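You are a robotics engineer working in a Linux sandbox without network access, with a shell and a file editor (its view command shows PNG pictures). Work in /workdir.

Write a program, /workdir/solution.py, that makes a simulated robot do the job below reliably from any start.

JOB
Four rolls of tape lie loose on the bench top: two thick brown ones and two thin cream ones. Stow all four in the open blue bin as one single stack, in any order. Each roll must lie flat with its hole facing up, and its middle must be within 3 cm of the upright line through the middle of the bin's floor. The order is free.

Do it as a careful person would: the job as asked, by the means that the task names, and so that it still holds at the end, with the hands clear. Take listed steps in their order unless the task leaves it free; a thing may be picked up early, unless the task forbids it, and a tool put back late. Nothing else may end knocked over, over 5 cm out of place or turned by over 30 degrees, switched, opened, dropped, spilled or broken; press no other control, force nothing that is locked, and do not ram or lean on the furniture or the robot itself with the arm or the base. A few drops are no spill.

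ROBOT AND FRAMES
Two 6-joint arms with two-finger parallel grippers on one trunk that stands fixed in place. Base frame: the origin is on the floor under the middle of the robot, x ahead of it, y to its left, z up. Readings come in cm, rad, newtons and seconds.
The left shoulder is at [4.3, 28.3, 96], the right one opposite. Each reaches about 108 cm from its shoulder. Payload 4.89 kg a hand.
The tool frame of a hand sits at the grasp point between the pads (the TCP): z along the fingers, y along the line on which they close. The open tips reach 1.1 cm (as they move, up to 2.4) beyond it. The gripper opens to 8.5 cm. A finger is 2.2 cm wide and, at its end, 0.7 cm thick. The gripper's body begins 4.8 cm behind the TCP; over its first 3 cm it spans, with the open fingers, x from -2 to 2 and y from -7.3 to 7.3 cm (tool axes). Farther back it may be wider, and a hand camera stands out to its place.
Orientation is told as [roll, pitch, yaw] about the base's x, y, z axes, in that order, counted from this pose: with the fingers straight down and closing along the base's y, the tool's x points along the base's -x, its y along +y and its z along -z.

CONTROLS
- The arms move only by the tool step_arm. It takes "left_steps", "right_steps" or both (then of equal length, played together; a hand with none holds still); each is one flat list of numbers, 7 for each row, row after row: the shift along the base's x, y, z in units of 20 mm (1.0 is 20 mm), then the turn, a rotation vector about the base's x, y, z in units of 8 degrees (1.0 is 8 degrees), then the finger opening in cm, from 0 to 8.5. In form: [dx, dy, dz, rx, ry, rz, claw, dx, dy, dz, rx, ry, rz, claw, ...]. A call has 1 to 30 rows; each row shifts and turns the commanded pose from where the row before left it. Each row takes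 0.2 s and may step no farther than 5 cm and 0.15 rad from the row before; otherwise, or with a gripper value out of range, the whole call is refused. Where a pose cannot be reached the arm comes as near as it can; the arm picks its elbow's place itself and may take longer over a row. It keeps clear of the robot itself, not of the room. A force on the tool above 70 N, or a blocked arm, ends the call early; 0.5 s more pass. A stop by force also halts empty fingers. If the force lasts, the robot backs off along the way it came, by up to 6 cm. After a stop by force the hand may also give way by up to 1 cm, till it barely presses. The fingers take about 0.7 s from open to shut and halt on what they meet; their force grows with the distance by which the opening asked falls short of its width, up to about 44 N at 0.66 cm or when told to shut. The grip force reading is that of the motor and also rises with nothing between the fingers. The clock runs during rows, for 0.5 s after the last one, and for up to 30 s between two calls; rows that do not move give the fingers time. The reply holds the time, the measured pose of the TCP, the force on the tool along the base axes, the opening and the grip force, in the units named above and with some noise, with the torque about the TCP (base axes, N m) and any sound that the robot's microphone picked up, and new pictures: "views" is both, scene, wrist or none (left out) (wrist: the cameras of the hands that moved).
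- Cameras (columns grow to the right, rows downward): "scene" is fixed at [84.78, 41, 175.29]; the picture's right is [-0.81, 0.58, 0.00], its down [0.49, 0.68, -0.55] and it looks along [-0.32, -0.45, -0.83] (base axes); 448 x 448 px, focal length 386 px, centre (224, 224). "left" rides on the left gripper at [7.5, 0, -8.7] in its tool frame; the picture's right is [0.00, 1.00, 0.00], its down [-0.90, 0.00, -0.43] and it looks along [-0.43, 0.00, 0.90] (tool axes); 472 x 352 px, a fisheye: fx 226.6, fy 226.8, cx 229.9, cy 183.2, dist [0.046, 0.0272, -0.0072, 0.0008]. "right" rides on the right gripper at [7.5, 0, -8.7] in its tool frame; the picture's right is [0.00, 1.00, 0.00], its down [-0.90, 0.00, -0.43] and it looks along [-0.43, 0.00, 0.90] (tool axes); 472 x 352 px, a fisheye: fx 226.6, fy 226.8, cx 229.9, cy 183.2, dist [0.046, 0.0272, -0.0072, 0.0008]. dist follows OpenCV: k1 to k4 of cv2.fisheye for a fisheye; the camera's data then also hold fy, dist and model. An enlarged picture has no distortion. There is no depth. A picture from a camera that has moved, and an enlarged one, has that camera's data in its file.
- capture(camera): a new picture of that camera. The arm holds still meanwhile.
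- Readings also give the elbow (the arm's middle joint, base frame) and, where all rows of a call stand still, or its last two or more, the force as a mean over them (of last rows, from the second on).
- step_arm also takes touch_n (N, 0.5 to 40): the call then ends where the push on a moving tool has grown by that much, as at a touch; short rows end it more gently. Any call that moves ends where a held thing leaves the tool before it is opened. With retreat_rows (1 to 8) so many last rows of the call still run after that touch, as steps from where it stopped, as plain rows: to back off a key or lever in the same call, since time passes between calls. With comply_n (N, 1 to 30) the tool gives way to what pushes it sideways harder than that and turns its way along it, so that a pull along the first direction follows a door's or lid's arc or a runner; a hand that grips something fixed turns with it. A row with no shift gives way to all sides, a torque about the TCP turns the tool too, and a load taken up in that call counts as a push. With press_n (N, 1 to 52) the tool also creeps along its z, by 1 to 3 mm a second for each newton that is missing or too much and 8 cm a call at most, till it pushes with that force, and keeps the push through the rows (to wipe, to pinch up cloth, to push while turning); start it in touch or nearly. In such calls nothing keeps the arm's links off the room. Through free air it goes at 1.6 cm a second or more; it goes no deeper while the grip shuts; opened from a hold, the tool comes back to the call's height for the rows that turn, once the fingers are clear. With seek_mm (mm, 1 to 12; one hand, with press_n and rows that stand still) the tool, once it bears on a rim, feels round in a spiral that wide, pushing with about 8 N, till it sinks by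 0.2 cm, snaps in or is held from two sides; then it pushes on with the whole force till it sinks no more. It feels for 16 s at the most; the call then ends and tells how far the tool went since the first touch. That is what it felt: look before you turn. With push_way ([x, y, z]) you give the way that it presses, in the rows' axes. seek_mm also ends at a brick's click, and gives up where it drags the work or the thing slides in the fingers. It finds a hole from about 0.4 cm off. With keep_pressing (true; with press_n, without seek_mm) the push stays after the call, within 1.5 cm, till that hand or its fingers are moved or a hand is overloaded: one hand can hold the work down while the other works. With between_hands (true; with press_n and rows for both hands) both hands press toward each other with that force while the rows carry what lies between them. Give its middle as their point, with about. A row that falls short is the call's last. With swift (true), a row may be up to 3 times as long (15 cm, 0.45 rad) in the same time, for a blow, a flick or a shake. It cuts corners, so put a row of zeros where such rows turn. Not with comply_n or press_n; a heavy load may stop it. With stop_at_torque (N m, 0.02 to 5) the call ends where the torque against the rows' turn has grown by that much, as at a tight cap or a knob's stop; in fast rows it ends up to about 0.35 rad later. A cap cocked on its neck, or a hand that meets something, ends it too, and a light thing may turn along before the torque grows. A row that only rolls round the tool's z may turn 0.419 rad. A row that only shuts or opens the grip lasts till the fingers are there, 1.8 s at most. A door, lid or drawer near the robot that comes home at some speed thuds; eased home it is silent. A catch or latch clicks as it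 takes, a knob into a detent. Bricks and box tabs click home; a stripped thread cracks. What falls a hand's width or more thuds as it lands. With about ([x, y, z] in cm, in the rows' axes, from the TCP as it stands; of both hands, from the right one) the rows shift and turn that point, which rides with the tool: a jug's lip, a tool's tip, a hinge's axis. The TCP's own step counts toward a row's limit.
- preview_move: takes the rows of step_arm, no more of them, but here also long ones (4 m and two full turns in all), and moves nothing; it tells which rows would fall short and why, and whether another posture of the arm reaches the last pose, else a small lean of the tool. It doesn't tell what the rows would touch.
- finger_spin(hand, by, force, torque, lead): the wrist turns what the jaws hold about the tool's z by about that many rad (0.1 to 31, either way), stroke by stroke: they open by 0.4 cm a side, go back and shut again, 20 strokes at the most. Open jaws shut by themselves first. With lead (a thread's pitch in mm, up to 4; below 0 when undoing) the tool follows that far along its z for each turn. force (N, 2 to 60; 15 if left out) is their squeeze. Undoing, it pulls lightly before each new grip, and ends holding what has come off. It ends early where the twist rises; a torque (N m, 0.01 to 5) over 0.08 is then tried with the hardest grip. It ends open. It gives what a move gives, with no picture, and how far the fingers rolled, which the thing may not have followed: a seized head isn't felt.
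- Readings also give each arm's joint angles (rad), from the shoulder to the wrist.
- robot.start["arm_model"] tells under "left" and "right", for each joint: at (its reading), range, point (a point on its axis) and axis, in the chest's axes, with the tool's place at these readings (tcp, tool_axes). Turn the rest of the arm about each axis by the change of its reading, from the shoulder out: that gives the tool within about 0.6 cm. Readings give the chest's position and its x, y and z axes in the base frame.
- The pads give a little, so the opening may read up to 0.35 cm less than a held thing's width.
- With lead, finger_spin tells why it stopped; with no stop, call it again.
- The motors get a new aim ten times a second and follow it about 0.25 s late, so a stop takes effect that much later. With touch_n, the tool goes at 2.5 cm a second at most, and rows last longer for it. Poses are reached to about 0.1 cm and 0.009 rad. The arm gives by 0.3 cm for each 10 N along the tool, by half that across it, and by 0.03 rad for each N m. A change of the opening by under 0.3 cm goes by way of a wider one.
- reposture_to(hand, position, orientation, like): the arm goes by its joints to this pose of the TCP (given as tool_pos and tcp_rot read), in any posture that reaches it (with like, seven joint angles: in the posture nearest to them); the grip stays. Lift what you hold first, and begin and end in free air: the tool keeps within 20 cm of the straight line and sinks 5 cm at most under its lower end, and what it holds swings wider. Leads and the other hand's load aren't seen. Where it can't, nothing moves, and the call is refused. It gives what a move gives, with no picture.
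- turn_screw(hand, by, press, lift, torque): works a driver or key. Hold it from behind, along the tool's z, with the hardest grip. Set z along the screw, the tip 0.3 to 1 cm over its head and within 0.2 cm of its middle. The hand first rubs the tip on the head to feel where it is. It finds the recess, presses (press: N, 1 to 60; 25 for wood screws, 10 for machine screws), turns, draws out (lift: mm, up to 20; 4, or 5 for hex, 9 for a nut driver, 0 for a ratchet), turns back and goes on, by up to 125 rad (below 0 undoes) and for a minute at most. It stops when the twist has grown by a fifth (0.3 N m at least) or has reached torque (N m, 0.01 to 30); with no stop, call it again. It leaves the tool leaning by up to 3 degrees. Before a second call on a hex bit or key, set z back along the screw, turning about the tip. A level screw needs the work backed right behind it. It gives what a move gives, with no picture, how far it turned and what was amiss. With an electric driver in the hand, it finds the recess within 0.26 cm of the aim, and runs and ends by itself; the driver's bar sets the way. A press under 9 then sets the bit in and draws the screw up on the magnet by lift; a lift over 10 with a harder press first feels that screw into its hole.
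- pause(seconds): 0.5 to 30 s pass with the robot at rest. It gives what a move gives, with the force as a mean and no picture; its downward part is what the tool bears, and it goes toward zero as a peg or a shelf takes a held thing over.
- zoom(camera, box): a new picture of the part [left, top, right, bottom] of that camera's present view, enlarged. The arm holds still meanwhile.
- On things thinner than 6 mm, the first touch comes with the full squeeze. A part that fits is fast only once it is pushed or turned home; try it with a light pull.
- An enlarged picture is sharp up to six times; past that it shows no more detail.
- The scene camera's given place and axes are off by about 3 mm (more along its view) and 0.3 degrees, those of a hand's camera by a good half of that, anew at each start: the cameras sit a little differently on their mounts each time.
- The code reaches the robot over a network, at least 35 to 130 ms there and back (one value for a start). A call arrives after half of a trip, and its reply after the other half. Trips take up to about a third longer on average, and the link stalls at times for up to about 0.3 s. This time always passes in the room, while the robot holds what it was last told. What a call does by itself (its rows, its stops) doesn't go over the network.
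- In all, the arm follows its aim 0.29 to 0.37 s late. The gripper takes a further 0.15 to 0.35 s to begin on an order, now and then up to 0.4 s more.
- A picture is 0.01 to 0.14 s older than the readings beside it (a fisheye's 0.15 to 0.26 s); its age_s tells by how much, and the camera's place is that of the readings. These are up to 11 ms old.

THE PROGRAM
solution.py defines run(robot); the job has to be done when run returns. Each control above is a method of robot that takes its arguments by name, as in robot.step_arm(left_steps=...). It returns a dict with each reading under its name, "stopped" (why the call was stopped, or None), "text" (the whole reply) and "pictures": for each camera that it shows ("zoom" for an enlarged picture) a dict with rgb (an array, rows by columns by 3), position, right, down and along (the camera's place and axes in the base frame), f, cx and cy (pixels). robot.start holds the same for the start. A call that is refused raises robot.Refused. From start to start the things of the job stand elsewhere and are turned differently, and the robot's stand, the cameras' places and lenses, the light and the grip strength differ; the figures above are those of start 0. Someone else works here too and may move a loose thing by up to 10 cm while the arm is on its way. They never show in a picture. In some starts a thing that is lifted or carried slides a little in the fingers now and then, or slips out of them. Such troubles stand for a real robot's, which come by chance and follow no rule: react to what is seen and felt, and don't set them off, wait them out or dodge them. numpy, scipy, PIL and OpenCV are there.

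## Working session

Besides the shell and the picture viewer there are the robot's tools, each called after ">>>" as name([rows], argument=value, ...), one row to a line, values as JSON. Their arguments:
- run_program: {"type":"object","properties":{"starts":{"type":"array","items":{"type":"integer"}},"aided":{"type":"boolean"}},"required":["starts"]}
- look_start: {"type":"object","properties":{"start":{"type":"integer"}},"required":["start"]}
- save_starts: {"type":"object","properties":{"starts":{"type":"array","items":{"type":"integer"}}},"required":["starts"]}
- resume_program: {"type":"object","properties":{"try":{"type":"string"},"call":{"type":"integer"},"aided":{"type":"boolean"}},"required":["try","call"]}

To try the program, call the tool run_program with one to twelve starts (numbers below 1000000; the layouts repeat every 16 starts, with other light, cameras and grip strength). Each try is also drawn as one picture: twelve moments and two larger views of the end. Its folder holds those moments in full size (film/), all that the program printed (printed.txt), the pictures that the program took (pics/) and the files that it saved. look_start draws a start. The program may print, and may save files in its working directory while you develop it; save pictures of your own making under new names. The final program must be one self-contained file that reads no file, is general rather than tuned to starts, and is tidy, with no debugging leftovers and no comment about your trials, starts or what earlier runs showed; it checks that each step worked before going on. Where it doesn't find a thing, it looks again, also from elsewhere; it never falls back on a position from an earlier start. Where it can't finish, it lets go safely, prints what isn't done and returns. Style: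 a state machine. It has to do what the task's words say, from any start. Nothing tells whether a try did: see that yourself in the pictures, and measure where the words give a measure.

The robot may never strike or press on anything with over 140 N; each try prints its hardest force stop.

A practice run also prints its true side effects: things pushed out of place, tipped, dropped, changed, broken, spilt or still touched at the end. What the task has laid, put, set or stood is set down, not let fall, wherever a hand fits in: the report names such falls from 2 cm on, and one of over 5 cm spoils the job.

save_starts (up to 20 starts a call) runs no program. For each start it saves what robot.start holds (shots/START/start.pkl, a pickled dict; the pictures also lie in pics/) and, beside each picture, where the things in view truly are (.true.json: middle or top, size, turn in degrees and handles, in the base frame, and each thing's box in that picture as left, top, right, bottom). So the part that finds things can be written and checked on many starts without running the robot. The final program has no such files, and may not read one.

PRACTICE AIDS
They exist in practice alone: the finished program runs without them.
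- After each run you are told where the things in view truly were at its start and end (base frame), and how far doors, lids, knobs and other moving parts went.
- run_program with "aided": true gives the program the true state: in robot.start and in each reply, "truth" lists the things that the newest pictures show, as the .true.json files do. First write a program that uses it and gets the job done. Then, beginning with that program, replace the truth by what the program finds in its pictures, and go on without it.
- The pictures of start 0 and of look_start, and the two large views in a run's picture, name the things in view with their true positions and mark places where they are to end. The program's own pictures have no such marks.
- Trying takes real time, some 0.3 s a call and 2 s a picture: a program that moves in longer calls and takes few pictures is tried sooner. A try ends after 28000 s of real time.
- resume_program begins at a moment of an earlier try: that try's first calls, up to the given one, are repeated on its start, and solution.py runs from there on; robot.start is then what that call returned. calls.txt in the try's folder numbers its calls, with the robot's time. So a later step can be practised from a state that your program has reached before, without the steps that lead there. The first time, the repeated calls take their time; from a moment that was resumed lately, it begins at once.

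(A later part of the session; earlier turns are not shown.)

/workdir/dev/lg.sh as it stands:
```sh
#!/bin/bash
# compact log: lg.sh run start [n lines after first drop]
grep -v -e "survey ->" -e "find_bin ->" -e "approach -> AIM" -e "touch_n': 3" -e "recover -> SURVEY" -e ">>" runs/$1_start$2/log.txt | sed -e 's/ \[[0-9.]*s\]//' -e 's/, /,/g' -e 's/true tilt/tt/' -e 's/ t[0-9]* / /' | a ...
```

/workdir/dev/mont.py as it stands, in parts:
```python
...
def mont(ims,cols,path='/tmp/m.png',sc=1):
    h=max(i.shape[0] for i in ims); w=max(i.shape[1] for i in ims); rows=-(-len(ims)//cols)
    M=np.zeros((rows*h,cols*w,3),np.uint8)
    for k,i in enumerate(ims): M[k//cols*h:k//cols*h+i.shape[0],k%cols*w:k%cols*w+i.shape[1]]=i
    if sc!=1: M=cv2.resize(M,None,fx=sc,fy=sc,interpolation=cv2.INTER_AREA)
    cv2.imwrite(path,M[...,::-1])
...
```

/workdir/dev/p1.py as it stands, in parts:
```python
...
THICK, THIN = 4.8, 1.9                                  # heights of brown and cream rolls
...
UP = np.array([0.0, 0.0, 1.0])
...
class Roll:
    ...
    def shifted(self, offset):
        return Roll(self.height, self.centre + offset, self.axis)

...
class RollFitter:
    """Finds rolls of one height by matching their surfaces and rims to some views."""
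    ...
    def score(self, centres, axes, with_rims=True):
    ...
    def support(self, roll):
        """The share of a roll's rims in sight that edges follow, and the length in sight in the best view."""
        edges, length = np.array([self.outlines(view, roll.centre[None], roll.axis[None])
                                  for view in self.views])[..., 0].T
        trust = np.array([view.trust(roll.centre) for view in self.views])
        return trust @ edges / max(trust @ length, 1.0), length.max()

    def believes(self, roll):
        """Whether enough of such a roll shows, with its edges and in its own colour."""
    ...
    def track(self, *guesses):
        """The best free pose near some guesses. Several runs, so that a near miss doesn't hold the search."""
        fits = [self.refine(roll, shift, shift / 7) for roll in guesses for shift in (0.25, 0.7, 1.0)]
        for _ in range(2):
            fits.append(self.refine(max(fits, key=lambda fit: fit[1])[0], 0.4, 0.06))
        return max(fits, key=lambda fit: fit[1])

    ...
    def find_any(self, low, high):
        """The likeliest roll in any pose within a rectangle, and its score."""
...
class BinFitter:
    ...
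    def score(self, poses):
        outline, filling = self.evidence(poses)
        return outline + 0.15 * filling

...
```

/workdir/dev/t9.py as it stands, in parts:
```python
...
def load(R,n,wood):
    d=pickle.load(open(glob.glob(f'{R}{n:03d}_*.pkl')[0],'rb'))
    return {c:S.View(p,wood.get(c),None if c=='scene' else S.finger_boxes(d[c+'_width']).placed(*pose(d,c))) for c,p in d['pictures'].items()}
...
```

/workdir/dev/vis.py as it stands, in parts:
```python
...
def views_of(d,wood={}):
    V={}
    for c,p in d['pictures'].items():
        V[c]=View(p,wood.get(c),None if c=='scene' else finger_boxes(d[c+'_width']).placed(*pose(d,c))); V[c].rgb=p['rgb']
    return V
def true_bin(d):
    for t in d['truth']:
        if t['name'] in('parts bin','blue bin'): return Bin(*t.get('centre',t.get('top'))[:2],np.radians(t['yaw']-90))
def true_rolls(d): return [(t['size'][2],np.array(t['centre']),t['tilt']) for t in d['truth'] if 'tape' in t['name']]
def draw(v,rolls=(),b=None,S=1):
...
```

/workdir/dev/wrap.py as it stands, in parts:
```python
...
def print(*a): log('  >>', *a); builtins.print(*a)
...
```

>>> run_program(starts=[49,62,53,54,55,58,59,60,61,63,64,65], aided=true)

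```text
start 49: the program ran to its end; ended at 641 s after 229 calls; force stops 0; side effects: brown tape tipped; picture: runs/009_start49/film.png
truly, at the start (base frame, cm): packing tape roll middle [66.6, 37.5, 92.4], turned 19.0 degrees; blue bin top [76.3, -5.2, 90.4], turned -72.0 degrees; packing tape roll middle [60.6, -29.0, 92.4], turned 11.0 degrees; clear tape roll middle [98.0, -36.0, 91.0], turned -64.0 degrees; clear tape roll middle [90.9, 30.0, 91.0], turned -38.0 degrees; kitchen scale tare button middle [66.2, 49.5, 91.9], slid to -0.0 (shut 0.0, open 0.2); parts bin middle [76.3, -5.2, 96.2], turned -72.0 degrees; kitchen scale middle [74.8, 55.0, 90.9], turned -90.0 degrees
truly, at the end (base frame, cm): packing tape roll middle [76.4, -4.7, 97.6], turned 24.0 degrees; packing tape roll middle [76.3, -5.1, 92.8], turned -170.0 degrees; clear tape roll middle [76.4, -5.4, 102.9], turned -67.0 degrees; clear tape roll middle [76.4, -5.0, 101.0], turned -87.0 degrees; kitchen scale tare button middle [66.2, 49.5, 91.9], slid to -0.0 (shut 0.0, open 0.2); marker pen middle [67.8, -50.0, 90.9], turned -20.0 degrees
truly, parts that move: kitchen scale tare button slides from 0 (shut) to 2 (open) mm: -0 at the start, -0 to -0 on the way, -0 at the end; stapler arm turns from 0 (shut) to 9 (open) degrees: -0 at the start, -0 to -0 on the way, -0 at the end
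The brown roll slipped out of the fingers; looking for it.
The brown roll slipped out of the fingers; looking for it.
The brown roll slipped out of the fingers; looking for it.
Done: the four rolls are stacked in the bin.

start 62: the program ran to its end; ended at 991 s after 295 calls; force stops 0; side effects: brown tape tipped; brown tape on the floor; brown tape was dropped, not set down; picture: runs/009_start62/film.png
truly, at the start (base frame, cm): packing tape roll middle [71.8, 12.7, 92.4], turned 154.0 degrees; blue bin top [76.6, -5.2, 90.4], turned -78.0 degrees; packing tape roll middle [77.3, -24.8, 92.4], turned 105.0 degrees; clear tape roll middle [81.7, -41.0, 91.0], turned 133.0 degrees; clear tape roll middle [91.3, 19.2, 91.0], turned 5.0 degrees; parts bin middle [76.6, -5.2, 96.2], turned -78.0 degrees
truly, at the end (base frame, cm): packing tape roll middle [76.3, -5.6, 92.8], turned 31.0 degrees; clear tape roll middle [76.4, -5.4, 96.2], turned -150.0 degrees; clear tape roll middle [76.3, -5.4, 98.1], turned -9.0 degrees; kitchen scale tare button middle [71.2, 44.5, 91.9], slid to -0.0 (shut 0.0, open 0.2)
truly, parts that move: kitchen scale tare button slides from 0 (shut) to 2 (open) mm: -0 at the start, -0 to -0 on the way, -0 at the end; stapler arm turns from 0 (shut) to 9 (open) degrees: -0 at the start, -0 to -0 on the way, -0 at the end
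The brown roll slipped out of the fingers; looking for it.
The brown roll slipped out of the fingers; looking for it.
The brown roll slipped out of the fingers; looking for it.
Not done: 1 of the rolls not stacked, 1 of them not found.

start 53: the program ran to its end; ended at 440 s after 155 calls; force stops 0; side effects: none; picture: runs/009_start53/film.png
truly, at the start (base frame, cm): packing tape roll middle [63.4, 7.0, 92.4], turned -132.0 degrees; packing tape roll middle [72.9, -37.3, 92.4], turned -37.0 degrees; clear tape roll middle [90.0, -25.8, 91.0], turned -34.0 degrees; clear tape roll middle [99.1, 23.8, 91.0], turned -109.0 degrees; marker pen middle [67.8, -55.0, 90.9], turned -20.0 degrees
truly, at the end (base frame, cm): packing tape roll middle [87.1, -2.8, 92.8], turned 129.0 degrees; packing tape roll middle [86.5, -3.5, 97.6], turned -77.0 degrees; clear tape roll middle [86.5, -3.5, 101.0], turned -44.0 degrees; clear tape roll middle [86.1, -3.6, 102.9], turned -144.0 degrees; kitchen scale tare button middle [66.2, 44.5, 91.9], slid to -0.0 (shut 0.0, open 0.2); marker pen middle [67.8, -55.0, 90.9], turned -20.0 degrees; kitchen scale middle [74.8, 50.0, 90.9], turned -90.0 degrees
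truly, parts that move: kitchen scale tare button slides from 0 (shut) to 2 (open) mm: -0 at the start, -0 to -0 on the way, -0 at the end; stapler arm turns from 0 (shut) to 9 (open) degrees: -0 at the start, -0 to -0 on the way, -0 at the end
The brown roll slipped out of the fingers; looking for it.
Done: the four rolls are stacked in the bin.

start 54: the program ran to its end; ended at 284 s after 108 calls; force stops 0; side effects: none; picture: runs/009_start54/film.png
truly, at the start (base frame, cm): packing tape roll middle [71.4, 31.1, 92.4], turned 33.0 degrees; blue bin top [83.7, -1.6, 90.4], turned 28.0 degrees; packing tape roll middle [78.4, -40.8, 92.4], turned -148.0 degrees; clear tape roll middle [80.5, -22.4, 91.0], turned -175.0 degrees; clear tape roll middle [92.1, 32.0, 91.0], turned -32.0 degrees; kitchen scale tare button middle [66.2, 44.5, 91.9], slid to -0.0 (shut 0.0, open 0.2); parts bin middle [83.7, -1.6, 96.2], turned 28.0 degrees; right dispatch bench drawer middle [74.6, -27.9, 77.8], slid to 0.0 (shut 0.0, open 41.5)
truly, at the end (base frame, cm): packing tape roll middle [83.8, -1.7, 97.6], turned 83.0 degrees; packing tape roll middle [83.8, -2.2, 92.8], turned -115.0 degrees; clear tape roll middle [84.3, -1.4, 101.0], turned 173.0 degrees; clear tape roll middle [84.4, -1.7, 102.9], turned -29.0 degrees; kitchen scale tare button middle [66.2, 44.5, 91.9], slid to -0.0 (shut 0.0, open 0.2); marker pen middle [67.8, -55.0, 90.9], turned -20.0 degrees; kitchen scale middle [74.8, 50.0, 90.9], turned -90.0 degrees
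truly, parts that move: kitchen scale tare button slides from 0 (shut) to 2 (open) mm: -0 at the start, -0 to -0 on the way, -0 at the end; right dispatch bench drawer slides from 0 (shut) to 415 (open) mm: 0 at the start, 0 to 0 on the way, 0 at the end; stapler arm turns from 0 (shut) to 9 (open) degrees: -0 at the start, -0 to -0 on the way, -0 at the end
The brown roll isn't where it was; looking again.
Done: the four rolls are stacked in the bin.

start 55: the program ran to its end; ended at 776 s after 276 calls; force stops 0; side effects: brown tape tipped; picture: runs/009_start55/film.png
truly, at the start (base frame, cm): packing tape roll middle [62.8, 29.2, 92.4], turned -88.0 degrees; blue bin top [76.7, -14.8, 90.4], turned -111.0 degrees; packing tape roll middle [59.5, -41.1, 92.4], turned 9.0 degrees; clear tape roll middle [81.6, -37.3, 91.0], turned 93.0 degrees; clear tape roll middle [64.3, 10.8, 91.0], turned 121.0 degrees; kitchen scale tare button middle [66.2, 39.5, 91.9], slid to -0.0 (shut 0.0, open 0.2); parts bin middle [76.7, -14.8, 96.2], turned -111.0 degrees; marker pen middle [67.8, -60.0, 90.9], turned -20.0 degrees; kitchen scale middle [74.8, 45.0, 90.9], turned -90.0 degrees
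truly, at the end (base frame, cm): packing tape roll middle [77.0, -14.0, 92.8], turned 133.0 degrees; packing tape roll middle [76.9, -13.8, 97.6], turned 3.0 degrees; clear tape roll middle [76.6, -13.7, 102.9], turned 126.0 degrees; clear tape roll middle [76.8, -13.8, 101.0], turned 121.0 degrees; kitchen scale tare button middle [66.2, 39.5, 91.9], slid to -0.0 (shut 0.0, open 0.2); kitchen scale middle [74.8, 45.0, 90.9], turned -90.0 degrees; marker pen middle [67.8, -60.0, 90.9], turned -20.0 degrees
truly, parts that move: kitchen scale tare button slides from 0 (shut) to 2 (open) mm: -0 at the start, -0 to -0 on the way, -0 at the end; stapler arm turns from 0 (shut) to 9 (open) degrees: -0 at the start, -0 to -0 on the way, -0 at the end
The brown roll isn't where it was; looking again.
The brown roll slipped out of the fingers; looking for it.
The brown roll slipped out of the fingers; looking for it.
The brown roll slipped out of the fingers; looking for it.
The fingers didn't get the brown roll; trying again.
The fingers didn't get the brown roll; trying again.
The fingers didn't get the brown roll; trying again.
The fingers didn't get the brown roll; trying again.
The fingers didn't get the brown roll; trying again.
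The cream roll slipped out of the fingers; looking for it.
Done: the four rolls are stacked in the bin.

start 58: the program ran to its end; ended at 1326 s after 468 calls; force stops 0; side effects: brown tape tipped; brown tape tipped; picture: runs/009_start58/film.png
truly, at the start (base frame, cm): packing tape roll middle [60.8, 25.1, 92.4], turned -92.0 degrees; blue bin top [73.8, 1.3, 90.4], turned -174.0 degrees; packing tape roll middle [65.3, -33.0, 92.4], turned 84.0 degrees; clear tape roll middle [101.4, -24.5, 91.0], turned -102.0 degrees; clear tape roll middle [84.7, 22.8, 91.0], turned 105.0 degrees; marker pen middle [67.8, -55.0, 90.9], turned -20.0 degrees; kitchen scale tare button middle [66.2, 44.5, 91.9], slid to -0.0 (shut 0.0, open 0.2); parts bin middle [73.8, 1.3, 96.2], turned -174.0 degrees; right dispatch bench drawer middle [74.6, -27.9, 77.8], slid to 0.0 (shut 0.0, open 41.5)
truly, at the end (base frame, cm): packing tape roll middle [73.4, 2.8, 92.8], turned -178.0 degrees; blue bin top [73.8, 0.7, 90.4], turned -172.0 degrees; packing tape roll middle [73.5, 2.2, 97.6], turned 52.0 degrees; clear tape roll middle [73.4, 0.7, 102.9], turned -65.0 degrees; clear tape roll middle [73.6, 1.8, 101.0], turned 91.0 degrees; kitchen scale tare button middle [66.2, 44.5, 91.9], slid to -0.0 (shut 0.0, open 0.2); marker pen middle [67.8, -55.0, 90.9], turned -20.0 degrees; kitchen scale middle [74.8, 50.0, 90.9], turned -90.0 degrees
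truly, parts that move: kitchen scale tare button slides from 0 (shut) to 2 (open) mm: -0 at the start, -0 to -0 on the way, -0 at the end; right dispatch bench drawer slides from 0 (shut) to 415 (open) mm: 0 at the start, 0 to 0 on the way, 0 at the end; stapler arm turns from 0 (shut) to 9 (open) degrees: -0 at the start, -0 to -0 on the way, -0 at the end
The brown roll isn't where it was; looking again.
The brown roll slipped out of the fingers; looking for it.
The brown roll slipped out of the fingers; looking for it.
The brown roll slipped out of the fingers; looking for it.
The brown roll slipped out of the fingers; looking for it.
The brown roll slipped out of the fingers; looking for it.
The fingers didn't get the brown roll; trying again.
The fingers didn't get the brown roll; trying again.
The fingers didn't get the brown roll; trying again.
The fingers didn't get the brown roll; trying again.
The fingers didn't get the brown roll; trying again.
The fingers didn't get the brown roll; trying again.
The fingers didn't get the brown roll; trying again.
The fingers didn't get the brown roll; trying again.
The fingers didn't get the brown roll; trying again.
The fingers didn't get the brown roll; trying again.
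The brown roll slipped out of the fingers; looking for it.
Done: the four rolls are stacked in the bin.

start 59: the program ran to its end; ended at 1049 s after 351 calls; force stops 0; side effects: blue bin was pushed out of place; picture: runs/009_start59/film.png
truly, at the start (base frame, cm): packing tape roll middle [63.8, 23.1, 92.4], turned 180.0 degrees; packing tape roll middle [77.8, -33.6, 92.4], turned -121.0 degrees; clear tape roll middle [81.0, -19.7, 91.0], turned -180.0 degrees; clear tape roll middle [89.3, 24.5, 91.0], turned 104.0 degrees; parts bin middle [78.3, -1.3, 96.2], turned 103.0 degrees; kitchen scale tare button middle [66.2, 44.5, 91.9], slid to -0.0 (shut 0.0, open 0.2); right dispatch bench drawer middle [74.6, -27.9, 77.8], slid to 0.0 (shut 0.0, open 41.5)
truly, at the end (base frame, cm): packing tape roll middle [72.4, 21.4, 92.8], turned 15.0 degrees; packing tape roll middle [72.6, 20.8, 97.6], turned -109.0 degrees; clear tape roll middle [73.0, 19.9, 102.9], turned -170.0 degrees; clear tape roll middle [73.0, 20.0, 101.0], turned 103.0 degrees; kitchen scale tare button middle [66.2, 44.5, 91.9], slid to -0.0 (shut 0.0, open 0.2); marker pen middle [67.8, -55.0, 90.9], turned -20.0 degrees; kitchen scale middle [74.8, 50.0, 90.9], turned -90.0 degrees
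truly, parts that move: kitchen scale tare button slides from 0 (shut) to 2 (open) mm: -0 at the start, -0 to -0 on the way, -0 at the end; right dispatch bench drawer slides from 0 (shut) to 415 (open) mm: 0 at the start, 0 to 0 on the way, 0 at the end; stapler arm turns from 0 (shut) to 9 (open) degrees: -0 at the start, -0 to -0 on the way, -0 at the end
The brown roll slipped out of the fingers; looking for it.
The brown roll slipped out of the fingers; looking for it.
The brown roll isn't where it was; looking again.
The brown roll slipped out of the fingers; looking for it.
The brown roll slipped out of the fingers; looking for it.
The brown roll slipped out of the fingers; looking for it.
Done: the four rolls are stacked in the bin.

start 60: the program ran to its end; ended at 523 s after 202 calls; force stops 0; side effects: none; picture: runs/009_start60/film.png
truly, at the start (base frame, cm): packing tape roll middle [61.4, 18.0, 92.4], turned -144.0 degrees; packing tape roll middle [61.0, -33.5, 92.4], turned 75.0 degrees; clear tape roll middle [76.6, -17.0, 91.0], turned 155.0 degrees; clear tape roll middle [92.5, 32.9, 91.0], turned 135.0 degrees; kitchen scale tare button middle [66.2, 49.5, 91.9], slid to -0.0 (shut 0.0, open 0.2); marker pen middle [67.8, -50.0, 90.9], turned -20.0 degrees
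truly, at the end (base frame, cm): packing tape roll middle [86.5, -0.2, 92.8], turned -49.0 degrees; packing tape roll middle [86.5, -0.2, 97.6], turned 1.0 degrees; clear tape roll middle [86.8, 0.3, 101.0], turned 163.0 degrees; clear tape roll middle [86.9, 0.0, 102.9], turned -109.0 degrees; kitchen scale tare button middle [66.2, 49.5, 91.9], slid to -0.0 (shut 0.0, open 0.2); marker pen middle [67.8, -50.0, 90.9], turned -20.0 degrees
truly, parts that move: kitchen scale tare button slides from 0 (shut) to 2 (open) mm: -0 at the start, -0 to -0 on the way, -0 at the end; stapler arm turns from 0 (shut) to 9 (open) degrees: -0 at the start, -0 to -0 on the way, -0 at the end
The cream roll isn't where it was; looking again.
The cream roll slipped out of the fingers; looking for it.
The cream roll slipped out of the fingers; looking for it.
The cream roll slipped out of the fingers; looking for it.
Done: the four rolls are stacked in the bin.

start 61: the program ran to its end; ended at 681 s after 207 calls; force stops 0; side effects: brown tape tipped; brown tape on the floor; brown tape was dropped, not set down; picture: runs/009_start61/film.png
truly, at the start (base frame, cm): packing tape roll middle [69.0, 22.0, 92.4], turned 148.0 degrees; blue bin top [75.0, -2.6, 90.4], turned -97.0 degrees; packing tape roll middle [69.7, -22.6, 92.4], turned -55.0 degrees; clear tape roll middle [98.8, -37.4, 91.0], turned 106.0 degrees; clear tape roll middle [94.2, 16.1, 91.0], turned -108.0 degrees; parts bin middle [75.0, -2.6, 96.2], turned -97.0 degrees; kitchen scale tare button middle [66.2, 39.5, 91.9], slid to -0.0 (shut 0.0, open 0.2); right dispatch bench drawer middle [74.6, -32.9, 77.8], slid to 0.0 (shut 0.0, open 41.5); kitchen scale middle [74.8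, 45.0, 90.9], turned -90.0 degrees
truly, at the end (base frame, cm): packing tape roll middle [20.1, -37.5, 2.4], turned 70.0 degrees; blue bin top [75.1, -2.2, 90.4], turned -96.0 degrees; packing tape roll middle [75.3, -2.1, 92.8], turned -1.0 degrees; clear tape roll middle [75.2, -2.2, 98.1], turned 128.0 degrees; clear tape roll middle [75.2, -1.9, 96.2], turned -148.0 degrees; kitchen scale tare button middle [66.2, 39.5, 91.9], slid to -0.0 (shut 0.0, open 0.2); marker pen middle [67.8, -60.0, 90.9], turned -20.0 degrees; kitchen scale middle [74.8, 45.0, 90.9], turned -90.0 degrees
truly, parts that move: kitchen scale tare button slides from 0 (shut) to 2 (open) mm: -0 at the start, -0 to -0 on the way, -0 at the end; right dispatch bench drawer slides from 0 (shut) to 415 (open) mm: 0 at the start, 0 to 0 on the way, 0 at the end; stapler arm turns from 0 (shut) to 9 (open) degrees: -0 at the start, -0 to -0 on the way, -0 at the end
The brown roll slipped out of the fingers; looking for it.
The brown roll isn't where it was; looking again.
The brown roll slipped out of the fingers; looking for it.
Not done: 1 of the rolls not stacked, 1 of them not found.

start 63: the program ran to its end; ended at 489 s after 172 calls; force stops 0; side effects: none; picture: runs/009_start63/film.png
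truly, at the start (base frame, cm): packing tape roll middle [68.4, 4.7, 92.4], turned -86.0 degrees; blue bin top [77.5, -14.0, 90.4], turned -115.0 degrees; packing tape roll middle [60.5, -34.3, 92.4], turned 65.0 degrees; clear tape roll middle [79.3, -35.3, 91.0], turned 104.0 degrees; clear tape roll middle [90.5, 19.1, 91.0], turned 4.0 degrees; parts bin middle [77.5, -14.0, 96.2], turned -115.0 degrees; marker pen middle [67.8, -60.0, 90.9], turned -20.0 degrees; right dispatch bench drawer middle [74.6, -32.9, 77.8], slid to 0.0 (shut 0.0, open 41.5)
truly, at the end (base frame, cm): packing tape roll middle [77.3, -14.2, 92.8], turned -11.0 degrees; packing tape roll middle [77.1, -14.3, 97.6], turned 103.0 degrees; clear tape roll middle [76.8, -14.2, 101.0], turned 151.0 degrees; clear tape roll middle [76.7, -14.1, 102.9], turned -59.0 degrees; kitchen scale tare button middle [66.2, 39.5, 91.9], slid to -0.0 (shut 0.0, open 0.2); marker pen middle [67.8, -60.0, 90.9], turned -20.0 degrees; kitchen scale middle [74.8, 45.0, 90.9], turned -90.0 degrees
truly, parts that move: right dispatch bench drawer slides from 0 (shut) to 415 (open) mm: 0 at the start, 0 to 0 on the way, 0 at the end; kitchen scale tare button slides from 0 (shut) to 2 (open) mm: -0 at the start, -0 to -0 on the way, -0 at the end; stapler arm turns from 0 (shut) to 9 (open) degrees: -0 at the start, -0 to -0 on the way, -0 at the end
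The brown roll slipped out of the fingers; looking for it.
The brown roll slipped out of the fingers; looking for it.
Done: the four rolls are stacked in the bin.

start 64: the program ran to its end; ended at 622 s after 235 calls; force stops 0; side effects: none; picture: runs/009_start64/film.png
truly, at the start (base frame, cm): packing tape roll middle [59.4, 22.8, 92.4], turned -97.0 degrees; packing tape roll middle [60.4, -31.9, 92.4], turned 73.0 degrees; clear tape roll middle [78.5, -30.4, 91.0], turned -95.0 degrees; clear tape roll middle [73.1, 21.7, 91.0], turned 6.0 degrees; parts bin middle [71.3, -4.1, 96.2], turned 128.0 degrees; marker pen middle [67.8, -55.0, 90.9], turned -20.0 degrees
truly, at the end (base frame, cm): packing tape roll middle [71.4, -4.2, 92.8], turned -136.0 degrees; packing tape roll middle [71.5, -4.1, 97.6], turned 41.0 degrees; clear tape roll middle [71.5, -4.0, 101.0], turned -72.0 degrees; clear tape roll middle [71.9, -4.0, 102.9], turned -2.0 degrees; kitchen scale tare button middle [66.2, 44.5, 91.9], slid to -0.0 (shut 0.0, open 0.2); marker pen middle [67.8, -55.0, 90.9], turned -20.0 degrees; kitchen scale middle [74.8, 50.0, 90.9], turned -90.0 degrees
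truly, parts that move: kitchen scale tare button slides from 0 (shut) to 2 (open) mm: -0 at the start, -0 to -0 on the way, -0 at the end; stapler arm turns from 0 (shut) to 9 (open) degrees: -0 at the start, -0 to -0 on the way, -0 at the end
The cream roll slipped out of the fingers; looking for it.
The cream roll slipped out of the fingers; looking for it.
The cream roll slipped out of the fingers; looking for it.
Done: the four rolls are stacked in the bin.

start 65: the program ran to its end; ended at 250 s after 99 calls; force stops 0; side effects: none; picture: runs/009_start65/film.png
truly, at the start (base frame, cm): packing tape roll middle [66.6, 37.5, 92.4], turned 19.0 degrees; blue bin top [76.3, -5.2, 90.4], turned -72.0 degrees; packing tape roll middle [60.6, -29.0, 92.4], turned 11.0 degrees; clear tape roll middle [98.0, -36.0, 91.0], turned -64.0 degrees; clear tape roll middle [90.9, 30.0, 91.0], turned -38.0 degrees; kitchen scale tare button middle [66.2, 49.5, 91.9], slid to -0.0 (shut 0.0, open 0.2); parts bin middle [76.3, -5.2, 96.2], turned -72.0 degrees; marker pen middle [67.8, -50.0, 90.9], turned -20.0 degrees
truly, at the end (base frame, cm): packing tape roll middle [76.4, -5.4, 97.6], turned -53.0 degrees; packing tape roll middle [76.4, -5.4, 92.8], turned 137.0 degrees; clear tape roll middle [76.7, -5.6, 102.9], turned -91.0 degrees; clear tape roll middle [76.5, -5.4, 101.0], turned -85.0 degrees; kitchen scale tare button middle [66.2, 49.5, 91.9], slid to -0.0 (shut 0.0, open 0.2); marker pen middle [67.8, -50.0, 90.9], turned -20.0 degrees
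truly, parts that move: kitchen scale tare button slides from 0 (shut) to 2 (open) mm: -0 at the start, -0 to -0 on the way, -0 at the end; stapler arm turns from 0 (shut) to 9 (open) degrees: -0 at the start, -0 to -0 on the way, -0 at the end
Done: the four rolls are stacked in the bin.
```

```bash
cd /workdir; grep -n "find_bin ->" runs/009_start59/log.txt | cut -c1-120; dev/lg.sh 009 59 75
```

```text
2:#11 t25 find_bin -> FIND_ROLLS [3.2s] bin [78.5, -1.2] 13 true [78.3, -1.3] 13
23:#53 t160 find_bin -> FIND_ROLLS [3.0s] bin [78.4, -1.2] 13 true [78.3, -1.3] 13
33:#71 t230 find_bin -> FIND_ROLLS [2.4s] bin [79.0, -1.6] 12 true [78.8, -1.7] 12
40:#88 t287 find_bin -> FIND_ROLLS [3.2s] bin [79.0, -1.6] 12 true [78.8, -1.7] 12
53:#117 t383 find_bin -> FIND_ROLLS [2.9s] bin [79.0, -1.6] 12 true [78.8, -1.7] 12
74:#158 t500 find_bin -> FIND_ROLLS [2.0s] bin [79.1, -1.6] 11 true [78.9, -1.8] 11
85:#180 t577 find_bin -> FIND_ROLLS [2.2s] bin [73.4, 20.4] 119 true [73.5, 20.5] 119
98:#209 t660 find_bin -> FIND_ROLLS [2.1s] bin [73.4, 20.4] 119 true [73.5, 20.5] 119
111:#238 t756 find_bin -> FIND_ROLLS [2.2s] bin [73.4, 20.4] 119 true [73.5, 20.5] 119
123:#259 t822 find_bin -> FIND_ROLLS [2.2s] bin [73.2, 20.4] 120 true [73.2, 20.5] 120
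163:#347 t1043 find_bin -> FIND_ROLLS [3.1s] bin [73.2, 20.4] 120 true [73.2, 20.5] 120
DELIBERATE DROP,stack 1 cm before end 3.2
#42 carry -> RECOVER 
#53 find_rolls -> CHOOSE stack 4.8@[78.6,-1.2,92.8]/0(err [0.1,0.1,0.0] tt 0) loose 4.8@[69.9,-5.1,96.2]/82 1.9@[81.1,-19.5,91.0]/0 1.9@[89.3,24.4,91.0]/0
#53 choose -> APPROACH left 4.8@[69.9,-5.1,96.2]/82 w4.8 d2.0 slope 5 cost 20.3 direct False
#57 aim -> GRASP 4.8@[69.9,-5.1,96.2]/82(err [-0.5,-0.2,0.6] tt 90)
#60 grasp -> LIFT 4.8@[69.9,-5.1,96.2]/82(err [-0.8,-0.4,0.6] tt 91) depth 1.9 w 5.05
#61 lift -> RECOVER 
#71 find_rolls -> CHOOSE stack  loose 4.8@[84.8,-0.3,92.8]/0 1.9@[81.2,-19.5,91.0]/0 1.9@[89.4,24.6,91.0]/0 4.8@[74.5,-4.2,92.8]/0
#71 choose -> APPROACH left 4.8@[84.8,-0.3,92.8]/0 w1.55 d2.6 slope 0 cost 15.7 direct False
#78 aim -> SURVEY 4.8@[84.8,-0.3,92.8]/0(err [0.1,0.1,0.0] tt 0)
#88 find_rolls -> CHOOSE stack  loose 4.8@[84.8,-0.3,92.8]/0 4.8@[74.5,-4.3,92.8]/0 1.9@[81.2,-19.5,91.0]/0 1.9@[89.4,24.5,91.0]/0
#88 choose -> APPROACH right 4.8@[74.5,-4.3,92.8]/0 w1.55 d1.7 slope 10 cost 18.6 direct False
#92 aim -> GRASP 4.8@[74.5,-4.4,92.8]/0(err [0.1,0.0,0.0] tt 180)
#95 grasp -> LIFT 4.8@[74.5,-4.4,92.8]/0(err [0.1,-0.1,0.0] tt 180) depth 1.3 w 1.63
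#98 lift -> CARRY 4.8@[74.4,-4.2,108.4]/10(err [0.1,-0.1,-0.0] tt 170) depth 1.3 w 1.63
#100 carry -> PLACE 4.8@[77.9,-41.0,107.9]/0(err [0.1,-0.0,0.0] tt 180) depth 1.3 w 1.63 put 4.8@[78.0,-41.0,92.4]/0 cost 0.6 stack False
#104 place -> RELEASE 4.8@[78.2,-41.0,92.4]/0(err [0.1,0.0,-0.0] tt 180) depth 1.3 w 1.59
#106 release -> RECOVER stack  loose 4.8@[84.8,-0.3,92.8]/0 1.9@[81.2,-19.5,91.0]/0 1.9@[89.4,24.5,91.0]/0
#117 find_rolls -> CHOOSE stack  loose 4.8@[84.8,-0.3,92.8]/0 4.8@[78.2,-40.6,92.4]/0 1.9@[81.2,-19.5,91.0]/0 1.9@[89.4,24.5,91.0]/0
#117 choose -> APPROACH right 4.8@[84.8,-0.3,92.8]/0 w1.55 d1.7 slope 0 cost 5.5 direct True
#121 aim -> GRASP 4.8@[84.8,-0.5,92.8]/0(err [0.1,-0.1,0.0] tt 0)
#124 grasp -> LIFT 4.8@[84.8,-0.5,92.8]/0(err [-0.0,-0.0,0.0] tt 0) depth 1.6 w 1.57
#127 lift -> CARRY 4.8@[84.6,-0.2,108.0]/4(err [-0.0,-0.1,0.0] tt 5) depth 1.6 w 1.57
#129 carry -> PLACE 4.8@[80.5,-1.2,107.8]/0(err [-0.1,-0.0,-0.0] tt 0) depth 1.6 w 1.57 put 4.8@[80.5,-1.3,92.8]/0 cost 1.5 stack True
#133 place -> RELEASE 4.8@[80.5,-1.3,92.8]/0(err [-0.1,-0.0,0.0] tt 0) depth 1.6 w 1.57
#137 release -> CHOOSE stack 4.8@[80.6,-1.4,92.8]/0(err [0.1,-0.1,0.0] tt 0) loose 4.8@[78.2,-40.6,92.4]/0 1.9@[81.2,-19.5,91.0]/0 1.9@[89.4,24.5,91.0]/0
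#137 choose -> APPROACH right 4.8@[78.2,-40.6,92.4]/0 w1.55 d3.2 slope 0 cost 1.7 direct True
#141 aim -> GRASP 4.8@[78.2,-40.9,92.4]/0(err [0.1,-0.0,0.0] tt 180)
#144 grasp -> LIFT 4.8@[78.2,-40.9,92.4]/0(err [-0.0,0.1,0.0] tt 180) depth 3.3 w 1.54
#146 lift -> CARRY 4.8@[78.1,-40.6,108.0]/0(err [-0.1,0.1,-0.0] tt 180) depth 3.3 w 1.54
DELIBERATE DROP,stack 1 cm before end 6.0
#148 carry -> RECOVER 
#158 find_rolls -> CHOOSE stack 4.8@[80.7,-1.2,92.8]/0(err [0.2,0.2,0.0] tt 0) loose 4.8@[70.5,-4.6,95.9]/84 1.9@[81.2,-19.5,91.0]/0 1.9@[89.4,24.5,91.0]/0
#158 choose -> APPROACH left 4.8@[70.5,-4.6,95.9]/84 w4.8 d2.0 slope 7 cost 20.9 direct False
#163 aim -> GRASP 4.8@[70.5,-4.6,95.9]/84(err [-0.3,-0.1,0.3] tt 90)
#166 grasp -> LIFT 4.8@[70.5,-4.6,95.9]/84(err [-0.7,-0.2,0.3] tt 89) depth 2.0 w 5.18
#168 lift -> CARRY 4.8@[70.4,-4.6,110.7]/83(err [-0.8,-0.2,0.2] tt 89) depth 2.0 w 5.18
#170 carry -> RECOVER 
#180 find_rolls -> CHOOSE stack  loose 4.8@[69.1,24.7,92.8]/0 1.9@[81.1,-20.0,91.0]/0 1.9@[89.4,24.4,91.0]/0 4.8@[69.1,24.8,92.8]/0
#180 choose -> APPROACH left 4.8@[69.1,24.8,92.8]/0 w1.55 d3.2 slope 0 cost 13.3 direct False
#184 aim -> GRASP 4.8@[69.1,24.8,92.8]/0(err [-0.0,-0.1,0.0] tt 0)
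#187 grasp -> LIFT 4.8@[69.1,24.8,92.8]/0(err [-0.1,0.1,0.0] tt 0) depth 3.2 w 1.63
#190 lift -> CARRY 4.8@[69.2,24.7,108.0]/0(err [-0.1,0.1,0.0] tt 1) depth 3.2 w 1.63
#192 carry -> PLACE 4.8@[72.1,70.2,107.9]/0(err [-0.1,0.1,-0.0] tt 0) depth 3.2 w 1.63 put 4.8@[72.0,70.0,92.4]/0 cost 3.7 stack False
#196 place -> RELEASE 4.8@[71.8,69.9,92.4]/0(err [-0.1,0.0,0.0] tt 0) depth 3.2 w 1.63
#198 release -> RECOVER stack  loose 4.8@[69.1,24.7,92.8]/0 1.9@[81.1,-20.0,91.0]/0 1.9@[89.4,24.4,91.0]/0
#209 find_rolls -> CHOOSE stack  loose 4.8@[71.9,69.7,92.4]/0 4.8@[77.8,15.2,95.7]/89 1.9@[81.1,-20.0,91.0]/0 1.9@[89.4,24.4,91.0]/0
#209 choose -> APPROACH left 4.8@[77.8,15.2,95.7]/89 w4.8 d2.0 slope 35 cost 22.1 direct False
#213 aim -> GRASP 4.8@[77.8,15.2,95.7]/89(err [-0.0,-0.1,0.1] tt 90)
#216 grasp -> LIFT 4.8@[77.8,15.2,95.7]/89(err [-0.0,0.1,0.1] tt 90) depth 1.9 w 4.98
#219 lift -> CARRY 4.8@[77.7,15.2,111.0]/90(err [-0.1,0.1,0.2] tt 90) depth 1.9 w 4.98
#221 carry -> PLACE 4.8@[66.1,-5.0,109.3]/18(err [-0.1,0.1,0.2] tt 19) depth 1.9 w 4.96 put 4.8@[66.0,-5.0,93.9]/18 cost 11.4 stack False
#225 place -> RELEASE 4.8@[66.0,-4.9,94.1]/18(err [-0.2,0.1,0.2] tt 18) depth 1.9 w 4.96
#227 release -> RECOVER stack  loose 4.8@[71.9,69.7,92.4]/0 1.9@[81.1,-20.0,91.0]/0 1.9@[89.4,24.4,91.0]/0
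#238 find_rolls -> CHOOSE stack  loose 4.8@[66.9,-5.6,92.4]/0 4.8@[71.9,69.8,92.4]/0 1.9@[81.1,-20.0,91.0]/0 1.9@[89.4,24.4,91.0]/0
#238 choose -> APPROACH left 4.8@[71.9,69.8,92.4]/0 w1.55 d3.2 slope 10 cost 3.6 direct True
#242 aim -> GRASP 4.8@[71.9,69.8,92.4]/0(err [0.0,-0.1,0.0] tt 0)
#245 grasp -> LIFT 4.8@[71.9,69.8,92.4]/0(err [0.2,0.2,-0.1] tt 1) depth 3.0 w 1.65
#247 lift -> CARRY 4.8@[71.9,70.0,107.9]/0(err [0.2,0.2,-0.1] tt 1) depth 3.0 w 1.65
DELIBERATE DROP,stack 0 cm before end 8.8
#249 carry -> RECOVER 
#259 find_rolls -> CHOOSE stack  loose 4.8@[66.9,-5.6,92.4]/0 4.8@[69.4,24.1,92.8]/0 1.9@[81.1,-20.0,91.0]/0 1.9@[89.4,24.4,91.0]/0
#259 choose -> APPROACH left 4.8@[69.4,24.1,92.8]/0 w1.55 d3.2 slope 10 cost 4.3 direct True
#263 aim -> GRASP 4.8@[69.4,24.2,92.8]/0(err [0.0,-0.1,0.0] tt 0)
#266 grasp -> LIFT 4.8@[69.4,24.2,92.8]/0(err [-0.1,0.2,0.0] tt 0) depth 3.0 w 1.67
#269 lift -> CARRY 4.8@[69.4,24.3,108.1]/1(err [-0.0,0.2,0.0] tt 1) depth 3.0 w 1.67
#271 carry -> PLACE 4.8@[72.3,21.7,108.0]/0(err [0.0,0.2,-0.1] tt 1) depth 3.0 w 1.67 put 4.8@[72.4,21.7,92.8]/0 cost 2.1 stack True
#275 place -> RELEASE 4.8@[72.4,21.7,92.8]/0(err [0.0,0.2,-0.0] tt 0) depth 3.0 w 1.67
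#279 release -> CHOOSE stack 4.8@[72.4,21.3,92.8]/0(err [-0.0,-0.1,0.0] tt 0) loose 4.8@[66.9,-5.6,92.4]/0 1.9@[81.1,-20.0,91.0]/0 1.9@[89.4,24.4,91.0]/0
#279 choose -> APPROACH left 4.8@[66.9,-5.6,92.4]/0 w1.55 d3.2 slope 0 cost 1.0 direct True
#283 aim -> GRASP 4.8@[66.8,-5.5,92.4]/0(err [-0.1,-0.0,0.0] tt 0)
#286 grasp -> LIFT 4.8@[66.8,-5.5,92.4]/0(err [-0.1,-0.0,0.0] tt 0) depth 3.3 w 1.68
#288 lift -> CARRY 4.8@[66.5,-5.6,107.9]/1(err [-0.1,0.0,-0.0] tt 1) depth 3.3 w 1.68
#290 carry -> PLACE 4.8@[73.2,20.8,107.9]/0(err [-0.1,-0.1,0.0] tt 0) depth 3.3 w 1.68 put 4.8@[72.8,20.8,97.6]/0 cost 0.7 stack True
#294 place -> RELEASE 4.8@[72.5,20.8,97.6]/0(err [-0.1,-0.0,0.0] tt 0) depth 3.3 w 1.68
```

```bash
cd /workdir && dev/lg.sh 009 55 34 "didn.t|grasp -> SURVEY|grasp -> CHOOSE" | head -0; grep -v -e "survey ->" -e "find_bin ->" -e "approach -> AIM" -e "touch_n': 3" -e "recover -> SURVEY" runs/009_start55/log.txt | grep -B6 -A1 "didn't get" | sed -e 's/ \[[0-9.]*s\]//' -e 's/, /,/g' -e 's/true tilt/tt/' | grep -v ">>" | cut -c1-185 | head -40; echo; grep -v -e "survey ->" -e "find_bin ->" -e "approach -> AIM" -e "touch_n': 3" -e "recover -> SURVEY" runs/009_start58/log.txt | grep -B5 -A1 "didn't get" | sed -e 's/ \[[0-9.]*s\]//' -e 's/, /,/g' -e 's/true tilt/tt/' | grep -v ">>" | cut -c1-185 | head -32
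```

```text
#118 t407 lift -> CARRY 4.8@[62.7,29.3,107.7]/0(err [0.1,0.3,-0.1] tt 1) depth 3.0 w 1.69
#120 t414 carry -> PLACE 4.8@[76.5,-13.4,108.6]/6(err [-0.1,0.2,0.2] tt 6) depth 3.2 w 1.69 put 4.8@[76.8,-13.9,92.8]/0 cost 2.6 stack True
#124 t427 place -> RELEASE 4.8@[76.9,-13.9,93.0]/0(err [-0.1,0.1,0.1] tt 1) depth 3.2 w 1.69
#128 t435 release -> CHOOSE stack 4.8@[76.9,-13.9,92.8]/0(err [-0.1,0.1,0.0] tt 0) loose 4.8@[71.9,-24.6,95.0]/89 1.9@[64.2,10.9,91.0]/0 1.9@[81.6,-37.2,91.0]/0
#128 t435 choose -> APPROACH right 4.8@[71.9,-24.6,95.0]/89 w1.55 d3.2 slope 49 cost 6.3 direct True
#133 t456 aim -> GRASP 4.8@[72.1,-24.5,95.2]/90(err [0.1,0.1,0.0] tt 90)
#140 t471 grasp -> CHOOSE 
#140 t471 choose -> APPROACH right 4.8@[72.1,-24.5,95.2]/90 w1.55 d3.2 slope 50 cost 6.3 direct True
#144 t482 aim -> GRASP 4.8@[71.8,-24.4,95.2]/90(err [0.2,0.1,-0.0] tt 90)
#151 t496 grasp -> CHOOSE 
#151 t496 choose -> APPROACH right 4.8@[71.8,-24.4,95.2]/90 w1.55 d3.2 slope 56 cost 6.5 direct True
#155 t509 aim -> AIM 4.8@[72.5,-24.7,95.2]/90(err [0.2,0.1,0.0] tt 90)
#157 t512 aim -> GRASP 4.8@[72.5,-24.7,95.2]/90(err [0.2,0.1,-0.0] tt 90)
#164 t526 grasp -> CHOOSE 
#164 t526 choose -> APPROACH right 4.8@[72.5,-24.7,95.2]/90 w1.55 d3.2 slope 50 cost 9.3 direct True
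#168 t538 aim -> GRASP 4.8@[72.5,-24.4,95.2]/90(err [0.2,0.1,0.0] tt 90)
#175 t552 grasp -> CHOOSE 
#175 t552 choose -> APPROACH right 4.8@[72.5,-24.4,95.2]/90 w1.55 d3.2 slope 52 cost 9.4 direct True
#179 t564 aim -> GRASP 4.8@[72.5,-24.4,95.1]/90(err [0.1,0.2,-0.1] tt 90)
#186 t578 grasp -> CHOOSE 

#191 t593 carry -> RECOVER 
#202 t618 find_rolls -> CHOOSE stack 4.8@[73.1,1.9,92.8]/0(err [-0.3,-0.1,0.0] tt 180) loose 4.8@[72.6,-16.6,95.1]/89 1.9@[84.4,22.7,91.0]/0 1.9@[101.2,-24.5,91.0]/0
#202 t618 choose -> APPROACH right 4.8@[72.6,-16.6,95.1]/89 w1.55 d3.2 slope 49 cost 6.4 direct True
#207 t656 aim -> GRASP 4.8@[72.8,-16.3,95.3]/90(err [-0.0,0.3,0.1] tt 90)
#214 t670 grasp -> CHOOSE 
#214 t670 choose -> APPROACH right 4.8@[72.8,-16.3,95.3]/90 w4.8 d2.0 slope 55 cost 19.4 direct False
#218 t686 aim -> GRASP 4.8@[72.8,-16.3,95.3]/90(err [-0.1,0.4,0.1] tt 90)
#224 t698 grasp -> CHOOSE 
#224 t698 choose -> APPROACH right 4.8@[72.8,-16.3,95.3]/90 w4.8 d2.0 slope 5 cost 19.6 direct False
#228 t709 aim -> GRASP 4.8@[72.8,-16.3,95.3]/90(err [-3.1,-0.6,0.1] tt 90)
     #229 r t711.2 n9 {'touch_n': 5} [73.37,-16.34,101.18] w 6.2 F [-1.3,0.8,1.8] stopped in row 9 (right hand): the force on the tool changed 
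#232 t716 grasp -> CHOOSE 
#232 t716 choose -> APPROACH right 4.8@[72.8,-16.3,95.3]/90 w4.8 d2.0 slope 26 cost 21.4 direct False
#236 t727 aim -> GRASP 4.8@[72.8,-16.3,95.3]/90(err [-3.1,-0.6,0.1] tt 90)
#242 t739 grasp -> CHOOSE 
#242 t739 choose -> APPROACH right 4.8@[72.8,-16.3,95.3]/90 w4.8 d2.0 slope 55 cost 22.4 direct False
#246 t751 aim -> GRASP 4.8@[72.8,-16.3,95.3]/90(err [-4.4,-0.8,0.1] tt 90)
#252 t763 grasp -> CHOOSE 
#252 t763 choose -> APPROACH right 4.8@[72.8,-16.3,95.3]/90 w4.8 d2.0 slope 5 cost 22.6 direct False
#256 t774 aim -> GRASP 4.8@[72.8,-16.3,95.3]/90(err [-4.4,-0.8,0.1] tt 90)
#262 t786 grasp -> CHOOSE 
#262 t786 choose -> APPROACH right 4.8@[72.8,-16.3,95.3]/90 w4.8 d2.0 slope 26 cost 24.4 direct False
#266 t796 aim -> GRASP 4.8@[72.8,-16.3,95.3]/90(err [-6.9,-1.1,0.1] tt 90)
#272 t809 grasp -> CHOOSE 
#272 t809 choose -> APPROACH right 4.8@[72.8,-16.3,95.3]/90 w4.8 d2.0 slope 55 cost 25.4 direct False
#276 t821 aim -> GRASP 4.8@[72.8,-16.3,95.3]/90(err [-6.9,-1.1,0.1] tt 90)
#282 t834 grasp -> CHOOSE 
#282 t834 choose -> APPROACH right 4.8@[72.8,-16.3,95.3]/90 w4.8 d2.0 slope 5 cost 25.6 direct False
#286 t845 aim -> GRASP 4.8@[72.8,-16.3,95.3]/90(err [-6.9,-1.1,0.1] tt 90)
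#292 t857 grasp -> CHOOSE 
#292 t857 choose -> APPROACH right 4.8@[72.8,-16.3,95.3]/90 w4.8 d2.0 slope 26 cost 27.4 direct False
#296 t869 aim -> GRASP 4.8@[72.8,-16.3,95.3]/90(err [-6.9,-1.1,0.1] tt 90)
```

```bash
cd /workdir && cat > dev/t10.py <<'E'
from vis import *
ims=[]
for s,ns in((55,(132,135,136,137)),(58,(206,209,210,211,227,265))):
    R=f'runs/009_start{s}/'
    for n in ns:
        for f in glob.glob(f'{R}{n:03d}_*.pkl'):
            d=pickle.load(open(f,'rb')); print(f,d['right_width'],d['right_tool_pos'],true_rolls(d)[:2]); ims.append(d['pictures']['right']['rgb'])
mont(ims,3)
E
python3 dev/t10.py | cut -c1-230; ls runs/009_start55 | grep -E "^1[23]"; ls runs/009_start58 | grep -E "^2[012]"
```

```text
runs/009_start55/132_aim.pkl 4.01 [65.66, -28.15, 99.31] [(4.8, array([ 77. , -14. ,  92.8]), 0), (4.8, array([ 72. , -24.6,  95.2]), 90)]
runs/009_start55/136_grasp.pkl 2.04 [67.46, -24.12, 95.92] [(4.8, array([ 77. , -14. ,  92.8]), 0), (4.8, array([ 71.9, -24.5,  95.3]), 92)]
runs/009_start58/206_aim.pkl 3.89 [77.61, -21.8, 99.28] [(4.8, array([73.4,  2. , 92.8]), 180), (4.8, array([ 72.8, -16.6,  95.2]), 90)]
runs/009_start58/210_grasp.pkl 2.17 [77.39, -17.29, 96.09] [(4.8, array([73.4,  2. , 92.8]), 180), (4.8, array([ 72.9, -16.7,  95.2]), 90)]
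runs/009_start58/227_aim.pkl 6.12 [73.71, -16.29, 104.75] [(4.8, array([73.4,  2. , 92.8]), 180), (4.8, array([ 75.9, -15.7,  95.2]), 90)]
runs/009_start58/265_aim.pkl 6.12 [69.07, -18.05, 103.9] [(4.8, array([73.4,  2. , 92.8]), 180), (4.8, array([ 79.7, -15.2,  95.2]), 90)]
120_carry.pkl
124_place.pkl
128_release.pkl
132_aim.pkl
136_grasp.pkl
202_find_bin.pkl
206_aim.pkl
210_grasp.pkl
214_grasp.pkl
217_aim.pkl
224_grasp.pkl
227_aim.pkl
```

View /tmp/m.png

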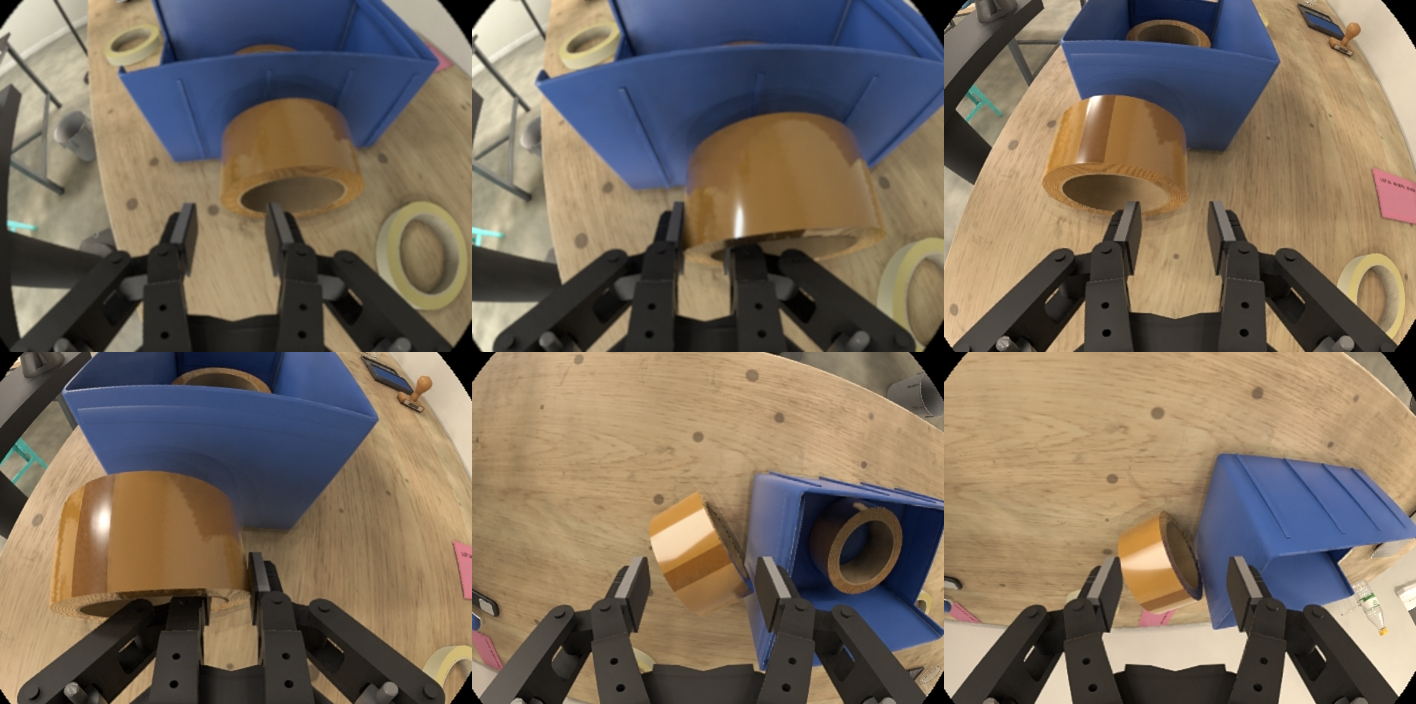

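```bash
cd /workdir && cat > dev/t10.py <<'E'
from vis import *
ims=[]
for s,nb,na,ng in((55,132,132,(136,)),(58,206,206,(210,))):
    R=f'runs/009_start{s}/'; fs=sorted(glob.glob(R+'*.pkl'))
    wood={c:v.wood for c,v in views_of(pickle.load(open(fs[0],'rb'))).items()}
    L=lambda n: pickle.load(open(glob.glob(f'{R}{n:03d}_*.pkl')[0],'rb'))
    d=L(na); b=true_bin(d); V=list(views_of(d,wood).values()); c=[t for t in true_rolls(d) if t[2]==90][0][1]
    r0=RollFitter(THICK,V,[b]).find_any(c[:2]-6,c[:2]+6)[0]; print(r0.centre.round(1),r0.axis.round(2)); ims.append(draw(V[0],[r0]))
    for n in ng:
        d=L(n); V=list(views_of(d,wood).values()); F=RollFitter(THICK,V,[b]); t,sc=F.track(r0,r0.shifted(-UP))
        print(np.round(F.support(r0),2),F.score(r0.centre[None],r0.axis[None]).round(),'track',(t.centre-r0.centre).round(1),np.degrees(np.arccos(abs(t.axis@r0.axis))).round(),round(sc),np.round(F.support(t),2),F.believes(t))
        ims+=[draw(V[0],[r0]),draw(V[0],[t])]
mont(ims,3)
E
python3 dev/t10.py
```

```text
[ 72.6 -24.4  94.8] [ 0.28 -0.18  0.94]
[ 0.12 41.53] [25.] track [0.3 0.  0.8] 10.0 35 [ 0.25 48.95] False
[ 72.8 -16.3  95.3] [-0.17  0.99  0.  ]
[2.000e-02 2.662e+01] [12.] track [ 0.1 -0.1 -0. ] 9.0 28 [ 0.55 27.06] True
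```

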